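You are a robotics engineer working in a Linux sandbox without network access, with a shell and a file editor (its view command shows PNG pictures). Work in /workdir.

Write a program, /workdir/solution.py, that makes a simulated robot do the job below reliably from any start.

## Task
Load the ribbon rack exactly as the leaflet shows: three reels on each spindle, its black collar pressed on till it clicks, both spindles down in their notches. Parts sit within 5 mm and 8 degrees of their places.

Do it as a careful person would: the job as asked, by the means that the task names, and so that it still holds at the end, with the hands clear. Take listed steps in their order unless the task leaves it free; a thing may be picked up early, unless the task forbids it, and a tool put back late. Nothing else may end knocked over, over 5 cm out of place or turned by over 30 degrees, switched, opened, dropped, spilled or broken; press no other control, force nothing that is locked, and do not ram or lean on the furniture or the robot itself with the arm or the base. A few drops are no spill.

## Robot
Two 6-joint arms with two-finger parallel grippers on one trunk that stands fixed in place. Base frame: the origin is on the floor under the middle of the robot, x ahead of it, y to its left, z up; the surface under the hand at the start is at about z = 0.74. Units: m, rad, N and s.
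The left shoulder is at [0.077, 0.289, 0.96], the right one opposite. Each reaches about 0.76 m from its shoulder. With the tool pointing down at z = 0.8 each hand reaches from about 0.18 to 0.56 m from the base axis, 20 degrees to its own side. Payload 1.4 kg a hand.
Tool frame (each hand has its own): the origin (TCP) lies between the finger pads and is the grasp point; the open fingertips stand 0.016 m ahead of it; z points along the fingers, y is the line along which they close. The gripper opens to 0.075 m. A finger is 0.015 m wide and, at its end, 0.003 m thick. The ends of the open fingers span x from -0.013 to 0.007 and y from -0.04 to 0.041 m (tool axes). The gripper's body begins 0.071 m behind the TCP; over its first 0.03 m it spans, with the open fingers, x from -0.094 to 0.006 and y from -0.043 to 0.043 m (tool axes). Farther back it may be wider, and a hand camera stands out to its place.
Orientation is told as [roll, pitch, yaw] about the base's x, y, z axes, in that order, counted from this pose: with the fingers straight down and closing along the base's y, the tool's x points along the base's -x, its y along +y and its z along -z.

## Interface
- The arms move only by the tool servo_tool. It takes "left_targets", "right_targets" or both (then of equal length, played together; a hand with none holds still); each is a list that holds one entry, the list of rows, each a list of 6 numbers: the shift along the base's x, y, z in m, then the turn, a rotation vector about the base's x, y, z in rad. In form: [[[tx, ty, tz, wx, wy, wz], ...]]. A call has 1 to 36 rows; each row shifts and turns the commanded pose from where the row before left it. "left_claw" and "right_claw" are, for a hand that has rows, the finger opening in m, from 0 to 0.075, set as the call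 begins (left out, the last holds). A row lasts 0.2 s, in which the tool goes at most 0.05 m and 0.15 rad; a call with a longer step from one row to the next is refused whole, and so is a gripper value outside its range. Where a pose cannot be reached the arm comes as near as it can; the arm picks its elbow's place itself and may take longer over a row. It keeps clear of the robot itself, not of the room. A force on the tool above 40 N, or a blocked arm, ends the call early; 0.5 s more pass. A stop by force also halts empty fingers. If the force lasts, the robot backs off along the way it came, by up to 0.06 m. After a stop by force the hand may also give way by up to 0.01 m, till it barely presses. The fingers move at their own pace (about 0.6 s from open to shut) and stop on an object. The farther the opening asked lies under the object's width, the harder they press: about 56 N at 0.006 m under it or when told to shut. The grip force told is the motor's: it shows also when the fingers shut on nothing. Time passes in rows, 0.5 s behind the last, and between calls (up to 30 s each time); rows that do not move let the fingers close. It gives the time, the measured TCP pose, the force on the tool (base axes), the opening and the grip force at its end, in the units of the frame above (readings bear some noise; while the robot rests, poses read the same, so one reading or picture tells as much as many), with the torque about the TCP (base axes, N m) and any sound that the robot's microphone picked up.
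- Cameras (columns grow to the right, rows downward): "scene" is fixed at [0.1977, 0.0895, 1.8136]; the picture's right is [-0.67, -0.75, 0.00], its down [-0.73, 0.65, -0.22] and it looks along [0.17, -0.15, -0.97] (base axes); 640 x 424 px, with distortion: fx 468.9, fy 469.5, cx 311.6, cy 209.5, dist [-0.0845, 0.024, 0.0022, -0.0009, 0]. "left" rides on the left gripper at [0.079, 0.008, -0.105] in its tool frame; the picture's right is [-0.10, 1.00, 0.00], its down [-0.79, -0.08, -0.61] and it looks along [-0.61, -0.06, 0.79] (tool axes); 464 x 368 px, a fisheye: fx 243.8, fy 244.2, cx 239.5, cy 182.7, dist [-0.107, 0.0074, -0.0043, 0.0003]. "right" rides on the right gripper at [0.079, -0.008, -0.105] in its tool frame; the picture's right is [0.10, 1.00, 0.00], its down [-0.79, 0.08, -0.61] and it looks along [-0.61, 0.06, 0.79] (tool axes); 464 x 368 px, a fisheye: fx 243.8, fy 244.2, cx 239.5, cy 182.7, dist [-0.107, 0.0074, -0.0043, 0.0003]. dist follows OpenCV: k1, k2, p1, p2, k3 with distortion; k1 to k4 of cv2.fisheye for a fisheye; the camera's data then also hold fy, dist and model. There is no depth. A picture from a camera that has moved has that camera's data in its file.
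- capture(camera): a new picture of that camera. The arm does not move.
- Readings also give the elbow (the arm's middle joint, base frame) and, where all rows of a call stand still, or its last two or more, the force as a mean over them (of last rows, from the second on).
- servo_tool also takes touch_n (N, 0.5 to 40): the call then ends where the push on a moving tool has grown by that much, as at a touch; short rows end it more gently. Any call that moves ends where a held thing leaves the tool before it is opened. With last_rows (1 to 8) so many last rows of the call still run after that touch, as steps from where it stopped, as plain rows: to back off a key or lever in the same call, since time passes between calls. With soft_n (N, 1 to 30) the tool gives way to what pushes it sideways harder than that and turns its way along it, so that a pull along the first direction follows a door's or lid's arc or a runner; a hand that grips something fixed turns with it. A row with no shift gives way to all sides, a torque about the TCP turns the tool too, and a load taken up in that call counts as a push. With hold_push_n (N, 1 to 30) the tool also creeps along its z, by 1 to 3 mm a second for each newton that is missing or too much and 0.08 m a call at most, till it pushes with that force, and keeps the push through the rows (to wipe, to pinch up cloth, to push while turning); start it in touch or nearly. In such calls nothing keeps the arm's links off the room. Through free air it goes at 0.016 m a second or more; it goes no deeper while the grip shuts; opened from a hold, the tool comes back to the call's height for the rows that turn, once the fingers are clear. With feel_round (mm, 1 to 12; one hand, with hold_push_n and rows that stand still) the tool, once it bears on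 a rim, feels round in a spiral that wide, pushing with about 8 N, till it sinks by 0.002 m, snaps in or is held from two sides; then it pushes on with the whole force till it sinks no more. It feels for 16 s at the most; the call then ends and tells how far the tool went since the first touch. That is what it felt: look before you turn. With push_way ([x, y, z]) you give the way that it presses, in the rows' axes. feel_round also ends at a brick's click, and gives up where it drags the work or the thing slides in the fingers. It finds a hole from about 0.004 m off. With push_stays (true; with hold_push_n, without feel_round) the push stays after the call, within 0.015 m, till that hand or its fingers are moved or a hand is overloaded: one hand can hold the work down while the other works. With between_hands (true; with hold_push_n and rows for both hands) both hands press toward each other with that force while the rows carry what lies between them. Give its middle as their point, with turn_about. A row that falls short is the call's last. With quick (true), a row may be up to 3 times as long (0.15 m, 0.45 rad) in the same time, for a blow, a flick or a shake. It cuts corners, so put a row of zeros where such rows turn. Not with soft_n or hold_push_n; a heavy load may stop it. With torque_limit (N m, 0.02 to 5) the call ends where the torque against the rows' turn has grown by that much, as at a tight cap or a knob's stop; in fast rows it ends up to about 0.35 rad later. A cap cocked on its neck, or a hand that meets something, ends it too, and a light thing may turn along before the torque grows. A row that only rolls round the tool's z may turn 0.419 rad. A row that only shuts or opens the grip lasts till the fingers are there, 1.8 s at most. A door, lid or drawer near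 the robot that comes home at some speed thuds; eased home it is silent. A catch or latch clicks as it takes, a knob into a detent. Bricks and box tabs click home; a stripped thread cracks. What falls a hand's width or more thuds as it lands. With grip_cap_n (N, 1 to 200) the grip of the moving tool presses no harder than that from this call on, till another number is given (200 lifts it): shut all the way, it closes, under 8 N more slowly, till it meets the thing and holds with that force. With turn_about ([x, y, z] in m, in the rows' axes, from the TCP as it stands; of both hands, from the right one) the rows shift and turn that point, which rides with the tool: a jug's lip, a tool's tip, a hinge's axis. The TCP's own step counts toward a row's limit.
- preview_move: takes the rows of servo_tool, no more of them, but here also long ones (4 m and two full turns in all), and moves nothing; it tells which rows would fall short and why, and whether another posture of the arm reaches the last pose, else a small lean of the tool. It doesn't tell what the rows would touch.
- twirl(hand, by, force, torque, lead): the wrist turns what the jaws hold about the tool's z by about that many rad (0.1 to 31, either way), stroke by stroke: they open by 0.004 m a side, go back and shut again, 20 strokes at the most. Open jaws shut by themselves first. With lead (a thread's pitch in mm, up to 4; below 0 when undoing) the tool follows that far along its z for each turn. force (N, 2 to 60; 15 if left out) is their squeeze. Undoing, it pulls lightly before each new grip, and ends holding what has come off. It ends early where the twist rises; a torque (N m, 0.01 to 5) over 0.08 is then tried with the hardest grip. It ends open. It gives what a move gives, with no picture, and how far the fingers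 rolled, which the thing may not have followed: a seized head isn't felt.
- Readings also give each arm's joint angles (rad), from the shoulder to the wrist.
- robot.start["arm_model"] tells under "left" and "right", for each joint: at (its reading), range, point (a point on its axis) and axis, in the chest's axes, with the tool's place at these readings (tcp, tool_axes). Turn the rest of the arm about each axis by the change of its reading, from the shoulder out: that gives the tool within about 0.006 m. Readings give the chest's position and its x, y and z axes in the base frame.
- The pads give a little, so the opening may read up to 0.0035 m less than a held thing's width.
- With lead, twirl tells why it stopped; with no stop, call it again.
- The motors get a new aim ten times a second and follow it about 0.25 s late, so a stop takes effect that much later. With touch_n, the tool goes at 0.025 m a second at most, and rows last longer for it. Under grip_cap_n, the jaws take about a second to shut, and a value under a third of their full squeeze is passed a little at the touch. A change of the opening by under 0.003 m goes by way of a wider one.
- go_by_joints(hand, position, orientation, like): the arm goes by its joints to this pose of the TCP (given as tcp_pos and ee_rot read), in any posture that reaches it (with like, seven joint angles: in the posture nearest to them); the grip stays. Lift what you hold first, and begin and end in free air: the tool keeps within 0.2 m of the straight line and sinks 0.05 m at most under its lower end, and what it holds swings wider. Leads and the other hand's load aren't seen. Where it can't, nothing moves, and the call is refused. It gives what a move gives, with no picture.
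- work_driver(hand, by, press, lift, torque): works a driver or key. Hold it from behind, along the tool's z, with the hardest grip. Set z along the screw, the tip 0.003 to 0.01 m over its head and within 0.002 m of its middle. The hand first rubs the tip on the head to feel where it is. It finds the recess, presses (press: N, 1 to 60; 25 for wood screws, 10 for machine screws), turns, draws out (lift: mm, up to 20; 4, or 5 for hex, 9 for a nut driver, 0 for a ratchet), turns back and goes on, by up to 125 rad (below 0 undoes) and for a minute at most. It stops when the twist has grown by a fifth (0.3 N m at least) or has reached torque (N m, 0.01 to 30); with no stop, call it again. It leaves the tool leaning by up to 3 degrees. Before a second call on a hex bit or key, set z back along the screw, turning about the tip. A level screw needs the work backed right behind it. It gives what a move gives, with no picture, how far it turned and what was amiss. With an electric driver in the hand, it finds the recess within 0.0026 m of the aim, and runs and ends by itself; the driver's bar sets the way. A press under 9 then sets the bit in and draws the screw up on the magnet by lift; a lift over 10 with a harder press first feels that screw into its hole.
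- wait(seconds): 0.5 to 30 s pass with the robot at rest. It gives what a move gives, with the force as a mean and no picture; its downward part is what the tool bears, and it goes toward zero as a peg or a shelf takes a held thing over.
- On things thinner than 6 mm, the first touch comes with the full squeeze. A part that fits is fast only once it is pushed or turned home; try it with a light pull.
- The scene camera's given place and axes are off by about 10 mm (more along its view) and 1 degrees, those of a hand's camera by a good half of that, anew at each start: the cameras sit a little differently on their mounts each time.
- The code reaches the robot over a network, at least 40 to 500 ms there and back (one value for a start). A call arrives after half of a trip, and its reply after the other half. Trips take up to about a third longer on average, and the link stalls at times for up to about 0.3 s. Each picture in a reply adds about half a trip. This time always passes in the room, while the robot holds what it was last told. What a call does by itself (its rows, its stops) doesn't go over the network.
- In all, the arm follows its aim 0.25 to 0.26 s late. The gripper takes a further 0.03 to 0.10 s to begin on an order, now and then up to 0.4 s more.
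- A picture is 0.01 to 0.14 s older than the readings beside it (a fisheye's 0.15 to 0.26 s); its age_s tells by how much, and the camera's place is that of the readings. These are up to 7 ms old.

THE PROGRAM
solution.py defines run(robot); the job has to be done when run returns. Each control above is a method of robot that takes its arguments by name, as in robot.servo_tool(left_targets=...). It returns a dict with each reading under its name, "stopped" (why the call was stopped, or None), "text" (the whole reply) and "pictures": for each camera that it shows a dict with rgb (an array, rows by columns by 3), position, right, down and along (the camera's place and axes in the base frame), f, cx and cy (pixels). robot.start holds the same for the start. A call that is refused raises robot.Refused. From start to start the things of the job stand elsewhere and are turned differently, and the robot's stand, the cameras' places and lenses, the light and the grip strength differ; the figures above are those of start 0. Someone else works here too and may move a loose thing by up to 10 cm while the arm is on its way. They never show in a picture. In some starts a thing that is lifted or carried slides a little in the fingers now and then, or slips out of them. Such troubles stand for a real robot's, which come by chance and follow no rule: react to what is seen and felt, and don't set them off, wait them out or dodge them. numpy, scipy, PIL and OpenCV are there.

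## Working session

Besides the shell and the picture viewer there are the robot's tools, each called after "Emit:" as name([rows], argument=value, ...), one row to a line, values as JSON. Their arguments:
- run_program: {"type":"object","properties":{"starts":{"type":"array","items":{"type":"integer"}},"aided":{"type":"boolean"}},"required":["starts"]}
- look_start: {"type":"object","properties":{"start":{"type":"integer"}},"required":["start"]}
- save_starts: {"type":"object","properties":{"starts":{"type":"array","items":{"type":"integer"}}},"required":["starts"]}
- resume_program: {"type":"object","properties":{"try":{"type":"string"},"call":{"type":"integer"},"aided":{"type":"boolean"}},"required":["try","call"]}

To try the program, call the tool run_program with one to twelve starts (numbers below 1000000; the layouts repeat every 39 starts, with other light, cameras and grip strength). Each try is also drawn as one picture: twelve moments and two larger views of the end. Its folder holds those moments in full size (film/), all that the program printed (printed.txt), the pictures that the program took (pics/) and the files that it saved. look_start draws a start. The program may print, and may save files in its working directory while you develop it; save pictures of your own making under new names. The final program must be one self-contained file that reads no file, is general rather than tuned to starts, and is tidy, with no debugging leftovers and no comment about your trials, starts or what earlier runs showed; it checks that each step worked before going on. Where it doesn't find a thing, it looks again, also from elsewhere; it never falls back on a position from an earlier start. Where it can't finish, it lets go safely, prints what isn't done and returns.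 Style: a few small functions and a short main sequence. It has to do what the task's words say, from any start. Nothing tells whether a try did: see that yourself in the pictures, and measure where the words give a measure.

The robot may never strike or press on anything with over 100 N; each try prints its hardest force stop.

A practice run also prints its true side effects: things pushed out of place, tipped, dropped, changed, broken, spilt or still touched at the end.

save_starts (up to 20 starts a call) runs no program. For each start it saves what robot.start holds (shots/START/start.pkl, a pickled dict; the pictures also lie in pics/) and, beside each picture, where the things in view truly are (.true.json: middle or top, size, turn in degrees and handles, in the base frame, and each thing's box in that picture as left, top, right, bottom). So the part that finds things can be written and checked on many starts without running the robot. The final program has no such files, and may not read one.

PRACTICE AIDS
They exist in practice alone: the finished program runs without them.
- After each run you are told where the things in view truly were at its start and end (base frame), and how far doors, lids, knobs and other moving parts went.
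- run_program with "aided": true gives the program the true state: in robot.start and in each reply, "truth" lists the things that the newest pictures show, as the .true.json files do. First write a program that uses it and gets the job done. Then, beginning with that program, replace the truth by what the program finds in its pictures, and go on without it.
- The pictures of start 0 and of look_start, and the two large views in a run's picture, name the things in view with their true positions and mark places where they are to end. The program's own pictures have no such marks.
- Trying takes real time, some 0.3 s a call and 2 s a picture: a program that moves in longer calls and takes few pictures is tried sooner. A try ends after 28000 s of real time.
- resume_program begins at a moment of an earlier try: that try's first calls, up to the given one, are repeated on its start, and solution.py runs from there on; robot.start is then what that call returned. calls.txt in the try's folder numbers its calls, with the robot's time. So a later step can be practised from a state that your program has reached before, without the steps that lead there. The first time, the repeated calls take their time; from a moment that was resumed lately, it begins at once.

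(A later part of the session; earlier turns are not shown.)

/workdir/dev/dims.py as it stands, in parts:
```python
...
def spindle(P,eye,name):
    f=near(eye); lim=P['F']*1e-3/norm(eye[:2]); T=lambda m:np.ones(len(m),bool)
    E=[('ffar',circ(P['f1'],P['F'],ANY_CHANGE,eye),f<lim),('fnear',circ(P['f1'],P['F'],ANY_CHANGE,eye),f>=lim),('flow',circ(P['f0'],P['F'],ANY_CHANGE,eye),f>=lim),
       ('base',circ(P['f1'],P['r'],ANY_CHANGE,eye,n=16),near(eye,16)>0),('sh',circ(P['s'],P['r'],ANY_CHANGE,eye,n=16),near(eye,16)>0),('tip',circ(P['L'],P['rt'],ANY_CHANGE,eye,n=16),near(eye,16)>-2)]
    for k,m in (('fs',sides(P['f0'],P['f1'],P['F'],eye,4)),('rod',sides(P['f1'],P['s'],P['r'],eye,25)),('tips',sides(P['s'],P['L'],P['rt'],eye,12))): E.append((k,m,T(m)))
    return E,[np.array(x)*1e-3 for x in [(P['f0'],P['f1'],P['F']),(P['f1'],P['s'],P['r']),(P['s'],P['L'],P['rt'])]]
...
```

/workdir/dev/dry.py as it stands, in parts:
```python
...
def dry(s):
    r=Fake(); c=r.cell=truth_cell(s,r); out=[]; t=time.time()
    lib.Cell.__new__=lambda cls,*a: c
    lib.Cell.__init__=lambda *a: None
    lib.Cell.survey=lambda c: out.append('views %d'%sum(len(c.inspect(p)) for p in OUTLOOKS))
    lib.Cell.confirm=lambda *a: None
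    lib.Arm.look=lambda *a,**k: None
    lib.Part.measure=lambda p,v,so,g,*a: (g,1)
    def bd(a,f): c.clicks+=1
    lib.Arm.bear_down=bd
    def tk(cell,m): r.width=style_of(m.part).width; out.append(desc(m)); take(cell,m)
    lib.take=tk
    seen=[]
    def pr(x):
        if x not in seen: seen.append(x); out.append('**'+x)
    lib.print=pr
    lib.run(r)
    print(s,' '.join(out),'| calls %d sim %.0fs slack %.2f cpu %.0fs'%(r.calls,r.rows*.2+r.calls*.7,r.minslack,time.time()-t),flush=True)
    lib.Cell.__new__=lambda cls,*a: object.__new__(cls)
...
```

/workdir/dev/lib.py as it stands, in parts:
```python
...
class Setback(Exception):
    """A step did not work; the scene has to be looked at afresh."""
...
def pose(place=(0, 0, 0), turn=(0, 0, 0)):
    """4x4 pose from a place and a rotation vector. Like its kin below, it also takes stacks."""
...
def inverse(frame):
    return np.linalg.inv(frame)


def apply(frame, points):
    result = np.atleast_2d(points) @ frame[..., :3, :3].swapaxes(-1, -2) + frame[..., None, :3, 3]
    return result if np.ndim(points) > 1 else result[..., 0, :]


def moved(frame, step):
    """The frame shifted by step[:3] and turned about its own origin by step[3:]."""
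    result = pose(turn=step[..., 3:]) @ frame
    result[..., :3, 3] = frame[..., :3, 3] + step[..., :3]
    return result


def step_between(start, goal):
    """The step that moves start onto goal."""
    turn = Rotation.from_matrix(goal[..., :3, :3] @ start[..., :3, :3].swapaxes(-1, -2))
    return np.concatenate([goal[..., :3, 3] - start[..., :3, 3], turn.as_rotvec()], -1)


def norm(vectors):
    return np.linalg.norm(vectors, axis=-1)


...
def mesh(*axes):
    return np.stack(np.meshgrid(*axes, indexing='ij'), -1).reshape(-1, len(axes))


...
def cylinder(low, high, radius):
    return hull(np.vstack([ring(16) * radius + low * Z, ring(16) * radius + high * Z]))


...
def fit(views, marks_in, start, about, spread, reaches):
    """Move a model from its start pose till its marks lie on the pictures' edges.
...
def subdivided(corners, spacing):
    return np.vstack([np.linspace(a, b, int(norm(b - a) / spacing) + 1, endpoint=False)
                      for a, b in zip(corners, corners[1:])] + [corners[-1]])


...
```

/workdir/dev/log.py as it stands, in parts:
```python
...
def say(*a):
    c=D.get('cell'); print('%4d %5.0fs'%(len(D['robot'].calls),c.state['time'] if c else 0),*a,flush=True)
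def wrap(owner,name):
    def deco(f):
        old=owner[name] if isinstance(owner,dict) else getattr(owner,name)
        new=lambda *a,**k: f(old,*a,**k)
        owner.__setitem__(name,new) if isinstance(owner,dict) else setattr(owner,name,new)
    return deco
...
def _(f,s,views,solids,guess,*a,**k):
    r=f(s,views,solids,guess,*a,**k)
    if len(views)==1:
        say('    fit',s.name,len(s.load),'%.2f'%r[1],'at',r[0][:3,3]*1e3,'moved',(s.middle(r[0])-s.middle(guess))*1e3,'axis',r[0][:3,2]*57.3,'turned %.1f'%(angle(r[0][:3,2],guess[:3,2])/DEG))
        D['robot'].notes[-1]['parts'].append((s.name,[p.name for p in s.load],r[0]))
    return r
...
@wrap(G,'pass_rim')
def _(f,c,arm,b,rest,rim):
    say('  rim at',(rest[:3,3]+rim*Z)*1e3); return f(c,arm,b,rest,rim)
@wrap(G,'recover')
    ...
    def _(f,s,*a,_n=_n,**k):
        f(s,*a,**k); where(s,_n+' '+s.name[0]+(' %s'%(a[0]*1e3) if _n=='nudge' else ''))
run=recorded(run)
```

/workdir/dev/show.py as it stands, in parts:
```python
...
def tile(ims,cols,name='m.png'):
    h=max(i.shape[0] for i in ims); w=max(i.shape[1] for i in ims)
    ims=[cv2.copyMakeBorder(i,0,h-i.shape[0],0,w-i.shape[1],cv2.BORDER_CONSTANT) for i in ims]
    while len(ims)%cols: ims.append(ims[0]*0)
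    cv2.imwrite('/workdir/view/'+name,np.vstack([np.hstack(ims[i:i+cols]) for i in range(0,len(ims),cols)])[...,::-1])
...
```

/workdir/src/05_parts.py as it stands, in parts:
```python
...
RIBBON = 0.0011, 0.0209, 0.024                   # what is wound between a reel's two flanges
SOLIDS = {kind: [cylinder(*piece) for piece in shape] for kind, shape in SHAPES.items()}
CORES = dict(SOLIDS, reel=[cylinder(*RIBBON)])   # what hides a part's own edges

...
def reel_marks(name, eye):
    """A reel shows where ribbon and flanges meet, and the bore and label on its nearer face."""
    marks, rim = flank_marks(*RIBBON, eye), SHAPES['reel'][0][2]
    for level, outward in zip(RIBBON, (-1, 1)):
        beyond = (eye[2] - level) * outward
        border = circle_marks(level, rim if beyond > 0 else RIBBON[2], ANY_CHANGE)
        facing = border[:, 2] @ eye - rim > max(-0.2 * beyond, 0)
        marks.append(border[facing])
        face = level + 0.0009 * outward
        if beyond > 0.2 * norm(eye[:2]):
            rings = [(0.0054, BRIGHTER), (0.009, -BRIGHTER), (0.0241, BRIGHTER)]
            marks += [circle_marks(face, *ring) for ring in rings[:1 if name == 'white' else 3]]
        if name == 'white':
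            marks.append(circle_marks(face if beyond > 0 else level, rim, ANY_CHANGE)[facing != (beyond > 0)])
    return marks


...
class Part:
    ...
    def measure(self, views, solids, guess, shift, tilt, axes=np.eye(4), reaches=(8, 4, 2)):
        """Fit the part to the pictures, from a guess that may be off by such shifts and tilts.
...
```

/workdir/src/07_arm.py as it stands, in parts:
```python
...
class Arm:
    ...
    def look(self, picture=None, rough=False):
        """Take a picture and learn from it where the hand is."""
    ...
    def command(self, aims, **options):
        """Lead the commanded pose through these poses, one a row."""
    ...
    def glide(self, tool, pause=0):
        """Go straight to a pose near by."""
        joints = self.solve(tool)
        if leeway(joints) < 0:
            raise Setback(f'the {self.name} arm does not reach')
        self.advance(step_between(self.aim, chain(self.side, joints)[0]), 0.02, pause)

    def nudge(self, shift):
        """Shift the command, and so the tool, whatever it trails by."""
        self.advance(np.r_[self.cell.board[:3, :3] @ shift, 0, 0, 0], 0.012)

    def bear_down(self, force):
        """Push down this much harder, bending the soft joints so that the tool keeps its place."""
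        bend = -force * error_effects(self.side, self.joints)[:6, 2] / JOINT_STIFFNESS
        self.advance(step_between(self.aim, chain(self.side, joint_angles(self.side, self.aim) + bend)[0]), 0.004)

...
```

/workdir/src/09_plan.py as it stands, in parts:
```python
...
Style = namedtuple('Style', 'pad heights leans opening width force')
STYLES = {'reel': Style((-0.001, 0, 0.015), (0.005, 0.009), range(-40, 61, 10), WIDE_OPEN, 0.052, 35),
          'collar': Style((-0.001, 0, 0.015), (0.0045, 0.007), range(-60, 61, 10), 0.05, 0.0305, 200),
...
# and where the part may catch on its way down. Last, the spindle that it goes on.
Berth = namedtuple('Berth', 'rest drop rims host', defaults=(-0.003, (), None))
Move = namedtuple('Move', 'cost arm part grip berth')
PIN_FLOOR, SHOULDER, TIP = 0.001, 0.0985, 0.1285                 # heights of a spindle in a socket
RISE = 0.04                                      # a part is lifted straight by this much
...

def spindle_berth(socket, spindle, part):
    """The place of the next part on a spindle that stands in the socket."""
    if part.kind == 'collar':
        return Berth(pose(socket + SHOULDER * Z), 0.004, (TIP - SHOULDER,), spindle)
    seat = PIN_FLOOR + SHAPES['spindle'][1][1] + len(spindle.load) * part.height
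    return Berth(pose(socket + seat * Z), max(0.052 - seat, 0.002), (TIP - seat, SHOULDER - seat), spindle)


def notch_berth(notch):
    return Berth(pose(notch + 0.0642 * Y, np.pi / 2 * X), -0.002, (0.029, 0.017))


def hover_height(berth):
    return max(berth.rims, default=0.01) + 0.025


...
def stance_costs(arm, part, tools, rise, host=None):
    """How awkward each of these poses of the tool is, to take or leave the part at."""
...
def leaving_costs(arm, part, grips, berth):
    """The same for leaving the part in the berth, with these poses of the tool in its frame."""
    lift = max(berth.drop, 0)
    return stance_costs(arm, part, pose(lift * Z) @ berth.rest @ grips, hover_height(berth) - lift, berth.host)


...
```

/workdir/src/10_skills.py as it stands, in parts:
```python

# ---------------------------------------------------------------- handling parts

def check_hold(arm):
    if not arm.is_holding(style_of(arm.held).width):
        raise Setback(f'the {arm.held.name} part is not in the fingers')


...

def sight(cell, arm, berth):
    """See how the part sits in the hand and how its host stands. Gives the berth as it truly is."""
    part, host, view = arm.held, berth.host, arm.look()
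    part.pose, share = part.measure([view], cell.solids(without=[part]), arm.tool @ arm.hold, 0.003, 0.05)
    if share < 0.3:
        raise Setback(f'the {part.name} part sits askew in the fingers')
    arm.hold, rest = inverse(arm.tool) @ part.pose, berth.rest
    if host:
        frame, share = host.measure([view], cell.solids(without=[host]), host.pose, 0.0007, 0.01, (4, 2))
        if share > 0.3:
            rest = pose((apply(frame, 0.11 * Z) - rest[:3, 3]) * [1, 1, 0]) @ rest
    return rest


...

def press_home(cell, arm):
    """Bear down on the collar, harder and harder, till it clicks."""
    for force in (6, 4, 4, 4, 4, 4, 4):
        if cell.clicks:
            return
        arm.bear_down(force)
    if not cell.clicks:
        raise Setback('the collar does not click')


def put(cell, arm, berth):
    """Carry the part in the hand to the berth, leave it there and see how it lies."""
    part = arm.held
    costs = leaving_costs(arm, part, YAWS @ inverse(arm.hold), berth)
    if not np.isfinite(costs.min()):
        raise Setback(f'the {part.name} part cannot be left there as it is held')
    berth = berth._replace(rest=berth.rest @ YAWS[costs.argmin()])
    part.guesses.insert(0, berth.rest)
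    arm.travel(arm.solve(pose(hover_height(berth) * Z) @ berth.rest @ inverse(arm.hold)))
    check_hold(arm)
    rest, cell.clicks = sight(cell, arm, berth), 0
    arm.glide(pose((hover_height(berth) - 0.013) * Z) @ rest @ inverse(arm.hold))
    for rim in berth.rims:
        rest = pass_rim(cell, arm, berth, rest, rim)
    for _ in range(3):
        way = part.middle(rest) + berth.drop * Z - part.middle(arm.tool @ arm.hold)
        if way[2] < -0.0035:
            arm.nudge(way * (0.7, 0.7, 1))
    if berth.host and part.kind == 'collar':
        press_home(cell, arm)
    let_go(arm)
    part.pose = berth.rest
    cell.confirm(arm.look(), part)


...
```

View /workdir/view/m.png

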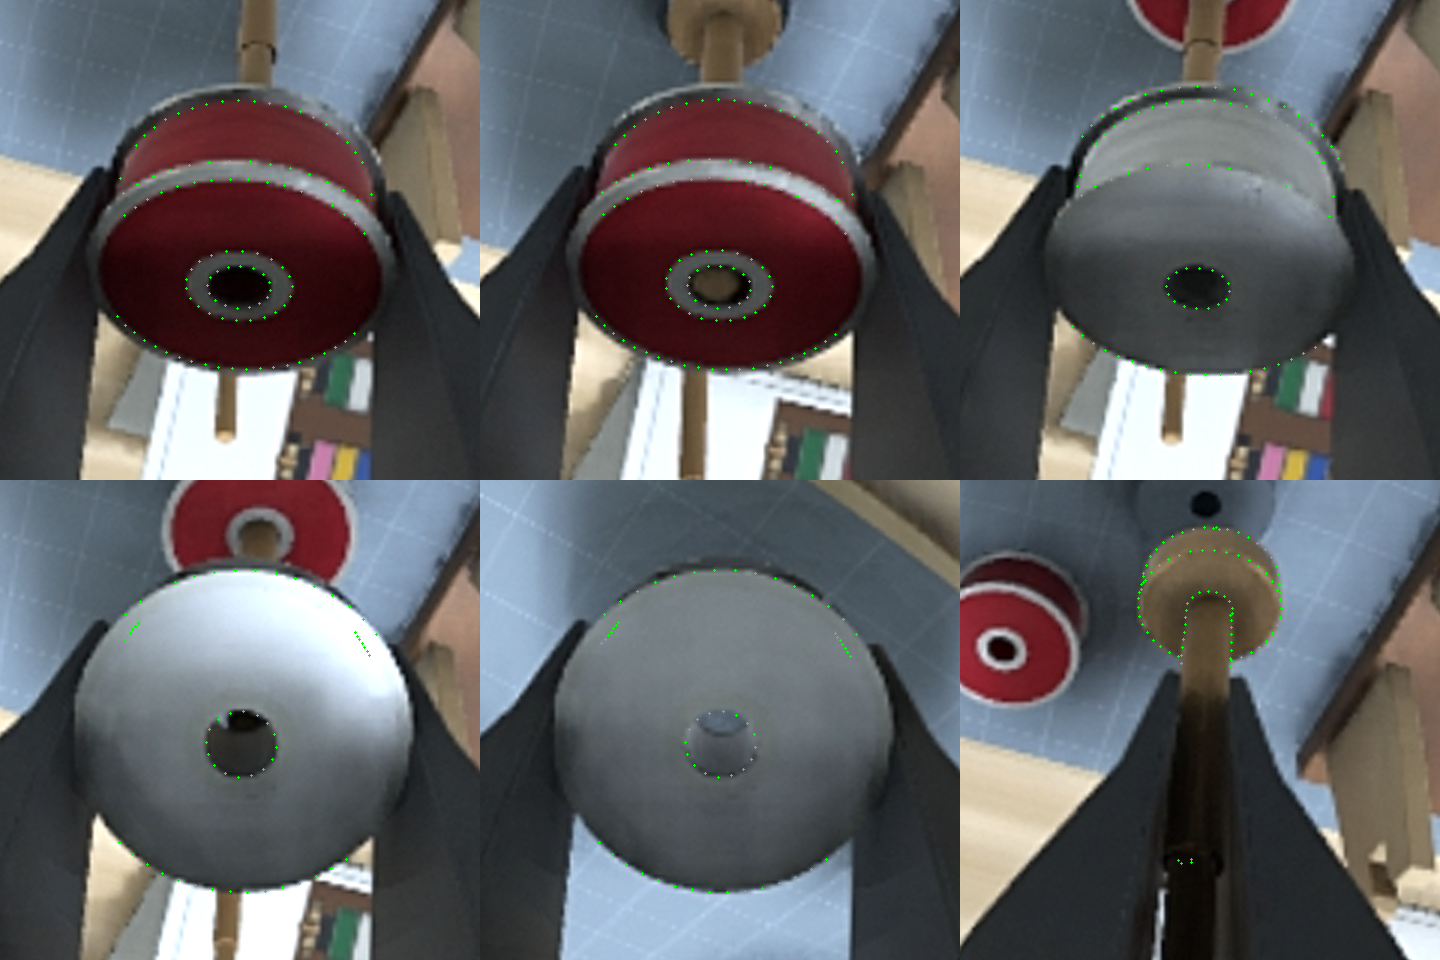

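```bash
cd /workdir && python3 - <<'EOF'
p='src/05_parts.py'; s=open(p).read()
s=s.replace("""CORES = dict(SOLIDS, reel=[cylinder(*RIBBON)])   # what hides a part's own edges""",
"""CORES = dict(SOLIDS, reel=[cylinder(*RIBBON), cylinder(0, RIBBON[0], 0.0268), cylinder(RIBBON[1], 0.0218, 0.0268)])""")
s=s.replace("facing = border[:, 2] @ eye - rim > max(-0.2 * beyond, 0)","facing = border[:, 2] @ eye > rim")
open(p,'w').write(s)

p='src/09_plan.py'; s=open(p).read()
s=s.replace("PIN_FLOOR, SHOULDER, TIP = 0.001, 0.0985, 0.1285 ","PIN_FLOOR, SHOULDER, TIP = 0.0015, 0.0986, 0.1285")
s=s.replace("defaults=(-0.003, (), None)","defaults=(0, (), None)")
s=s.replace("WIDE_OPEN, 0.052, 35)","WIDE_OPEN, 0.052, 45)")
a=s.index("def spindle_berth"); b=s.index("def hover_height")
s=s[:a]+'''def spindle_berth(socket, spindle, part):
    """The place of the next part on a spindle that stands in the socket."""
    seat = PIN_FLOOR + spindle.seat(len(spindle.load))
    if part.kind == 'collar':
        return Berth(pose(socket + seat * Z), 0.007, (TIP - seat,), spindle)
    return Berth(pose(socket + seat * Z), max(0.052 - seat, 0.002), (TIP - seat, SHOULDER - seat), spindle)


def notch_berth(notch):
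    return Berth(pose(notch + 0.0642 * Y, np.pi / 2 * X), rims=(0.029, 0.017))


'''+s[b:]
s=s.replace('''    lift = max(berth.drop, 0)
    return stance_costs(arm, part, pose(lift * Z) @ berth.rest @ grips, hover_height(berth) - lift, berth.host)''','''    tools = pose(berth.drop * Z) @ berth.rest @ grips
    return stance_costs(arm, part, tools, hover_height(berth) - berth.drop, berth.host)''')
open(p,'w').write(s)

p='src/07_arm.py'; s=open(p).read()
a=s.index("    def nudge"); b=s.index("    def bear_down")
s=s[:a]+'''    def nudge(self, *shifts):
        """Lead the command, and so the tool, through these shifts, whatever it trails by."""
        way = subdivided(np.array([np.zeros(3), *shifts]), 0.008)[1:]
        self.command(pose(way @ self.cell.board[:3, :3].T) @ self.aim)

'''+s[b:]
open(p,'w').write(s)

p='src/10_skills.py'; s=open(p).read()
a=s.index("def sight("); b=s.index("def press_home")
s=s[:a]+'''def measure_hold(cell, arm, view):
    """See how the part sits in the fingers, where it may have slid. Tells whether that worked."""
    part, tool, middle = arm.held, arm.tool, pose(arm.held.middle(arm.hold))
    solids = cell.solids(without=[part])
    frame, share = part.measure([view], solids, tool @ arm.hold, (0.0015, 0.0007, 0.0015), (0.015, 0.03, 0.015), tool)
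    if share < 0.7:
        slides = mesh([-0.005, 0, 0.005], [0], [-0.005, 0, 0.005], [0], [-0.4, -0.15, 0, 0.15, 0.4], [0])
        fits = [part.measure([view], solids, guess, (0.004, 0.0007, 0.004), (0.015, 0.1, 0.015), tool)
                for guess in tool @ moved(np.tile(middle, (len(slides), 1, 1)), slides) @ inverse(middle) @ arm.hold]
        frame, share = max([(frame, share + 0.06)] + fits, key=lambda fit: fit[1])
    if share > 0.4:
        part.pose, arm.hold = frame, inverse(tool) @ frame
    return share > 0.4


def sight(cell, arm, berth):
    """Look at the part in the hand and at its host. Gives the pose at rest to aim for."""
    part, host, view = arm.held, berth.host, arm.look()
    seen = measure_hold(cell, arm, view)
    if berth.rims and not (seen and np.isfinite(leaving_costs(arm, part, inverse(arm.hold), berth))):
        raise Setback(f'the {part.name} part sits askew in the fingers')
    if host:
        frame, share = host.measure([view], cell.solids(without=[host]), host.pose, 0.0007, 0.01, reaches=(4, 2))
        if share > 0.3:
            return pose((apply(frame, 0.11 * Z) - berth.rest[:3, 3]) * [1, 1, 0]) @ berth.rest
    return berth.rest


def way_to(arm, rest, height=0):
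    """The shift that takes the part's foot, or if it lies its middle, to this height over its rest."""
    point = arm.held.height / 2 * Z * (1 - rest[2, 2])
    return apply(rest, point) + height * Z - apply(arm.tool @ arm.hold, point)


def sink(arm, rest, height):
    """Lower the part to this height in steps. Tells whether nothing held it up."""
    for level in subdivided(np.array([-way_to(arm, rest)[2:], [height]]), 0.021)[1:, 0]:
        arm.nudge(way_to(arm, rest, level) * STEERING)
        check_hold(arm)
        if way_to(arm, rest, level)[2] < -0.005:
            return False
    return True


def pass_rim(arm, rest, rim, spread):
    """Lower the part past a height at which it may catch. Where it bears, lift it and try a little aside."""
    for peck in range(9):
        target = pose(turn=(2.4 * peck + 1e4 * spread) * Z)[:3, 0] * spread * np.sqrt(max(peck - 1, 0))
        for _ in range(3):
            way = (way_to(arm, rest, rim + 0.003) + target) * STEERING
            if norm(way[:2]) > 0.0008:
                arm.nudge(way * [1, 1, way[2] < 0])
        way = (way_to(arm, rest, rim - 0.005) + target) * STEERING
        arm.nudge(way * [1, 1, 0], way * [1, 1, 0.5], way)
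        check_hold(arm)
        if way_to(arm, rest, rim)[2] > 0.002:
            return True
        arm.nudge((0.008 - way[2]) * Z, (0.008 - way[2]) * Z, -way[2] * Z)
    return False


def lower(cell, arm, berth):
    """From over the berth, bring the part down into it."""
    for spread in (0.00045, 0.0006, 0.0008):
        rest = sight(cell, arm, berth)
        height = -way_to(arm, rest)[2] - 0.01
        arm.glide(pose(height * Z) @ rest @ inverse(arm.hold))
        if all(sink(arm, rest, rim + 0.004) and pass_rim(arm, rest, rim, spread) for rim in berth.rims if rim < height) \\
                and sink(arm, rest, berth.drop):
            return
        arm.glide(pose(0.02 * Z) @ arm.tool, pause=1)
    raise Setback(f'the {arm.held.name} part does not go down')


'''+s[b:]
a=s.index("    rest, cell.clicks = sight"); b=s.index("    if berth.host and part.kind")
s=s[:a]+'''    cell.clicks = 0
    lower(cell, arm, berth)
'''+s[b:]
s=s.replace('''# ---------------------------------------------------------------- handling parts

''','''# ---------------------------------------------------------------- handling parts

STEERING = np.array([0.7, 0.7, 1])               # the share of an error that one nudge takes out


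''')
open(p,'w').write(s)

p='dev/log.py'; s=open(p).read()
s=s.replace('''def _(f,c,arm,b,rest,rim):
    say('  rim at',(rest[:3,3]+rim*Z)*1e3); return f(c,arm,b,rest,rim)''','''def _(f,arm,rest,rim,sp):
    say('  rim at',(rest[:3,3]+rim*Z)*1e3); n=len(D['robot'].calls); r=f(arm,rest,rim,sp); say('  RIM',arm.held.name,arm.name,'%.0f'%((rest[2,3]+rim)*1e3),r,'calls',len(D['robot'].calls)-n); return r
@wrap(G,'measure_hold')
def _(f,c,arm,v):
    h=arm.hold; D['quiet']=[]; r=f(c,arm,v); q=D.pop('quiet'); p=arm.held; m=pose(p.height/2*Z)
    say('    hold',p.name,r,'%.2f'%q[0],'best %.2f'%max(q),step_between(h@m,arm.hold@m)*U,'foot',p.pose[:3,3]*1e3)
    D['robot'].notes[-1]['parts'].append((p.name,[x.name for x in p.load],p.pose)); return r''')
s=s.replace("    if len(views)==1:\n","    if 'quiet' in D: D['quiet'].append(r[1])\n    elif len(views)==1:\n")
s=s.replace("' %s'%(a[0]*1e3)","' %s'%(a[-1]*1e3)")
open(p,'w').write(s)
p='dev/dry.py'; s=open(p).read()
s=s.replace("lambda p,v,so,g,*a: (g,1)","lambda p,v,so,g,*a,**k: (g,1)")
open(p,'w').write(s)
EOF
python3 dev/build.py log.py; python3 dev/dry.py "[0]"; python3 dev/fake.py 13 17 | tail -12; echo 4 > dev/maxset.txt
```

```text
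0 views 8 spi:l0.0/10 red:r0.6/20 whi:l0.1/20 gre:l0.0/10 col:l0.1/10 spi:r1.2/-40 spi:r0.1/20 blu:r0.7/20 yel:l0.0/10 pin:r0.5/30 col:r0.9/20 spi:r0.9/-50 | calls 192 sim 339s slack 0.05 cpu 16s
  17    30s survey spindle (array([-144.1,   75.6,   63.3]), 0)
  17    30s survey red (array([  70.9, -182.9,   11.2]), 1)
  17    30s survey white (array([-90.9, 154.4,  11.1]), 0)
  17    30s survey green (array([ -5.7, 397. ,   2.6]), 1)
  17    30s survey collar (array([ -25. , -167.9,    6.1]), 1)
  17    30s survey spindle (array([131.8, -99.2,  63.7]), 0)
  17    30s survey blue (array([-145.4, -256.3,   11.5]), 3)
  17    30s survey yellow (array([ 45.6, 285. ,  11.1]), 2)
  17    30s survey pink (array([ 160. , -273.9,    8.7]), 16)
  17    30s survey collar (array([-111.9,   10.1,    5.7]), 1)
  17    30s TAKE collar by right cost 2.2 lean 20 from [ -24.9 -167.8    0.4] to [-113.7  -58.7    0. ]
END OF RECORD at 17 servo_tool
```

```bash
cd /workdir && ls && wc -l src/*.py
```

```text
bak
dev
pics
runs
shots
solution.py
src
start0
view
  124 src/01_geometry.py
  148 src/02_view.py
  128 src/03_board.py
   66 src/04_gripper.py
   94 src/05_parts.py
  110 src/06_find.py
  220 src/07_arm.py
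  100 src/08_cell.py
  197 src/09_plan.py
  231 src/10_skills.py
 1418 total
```

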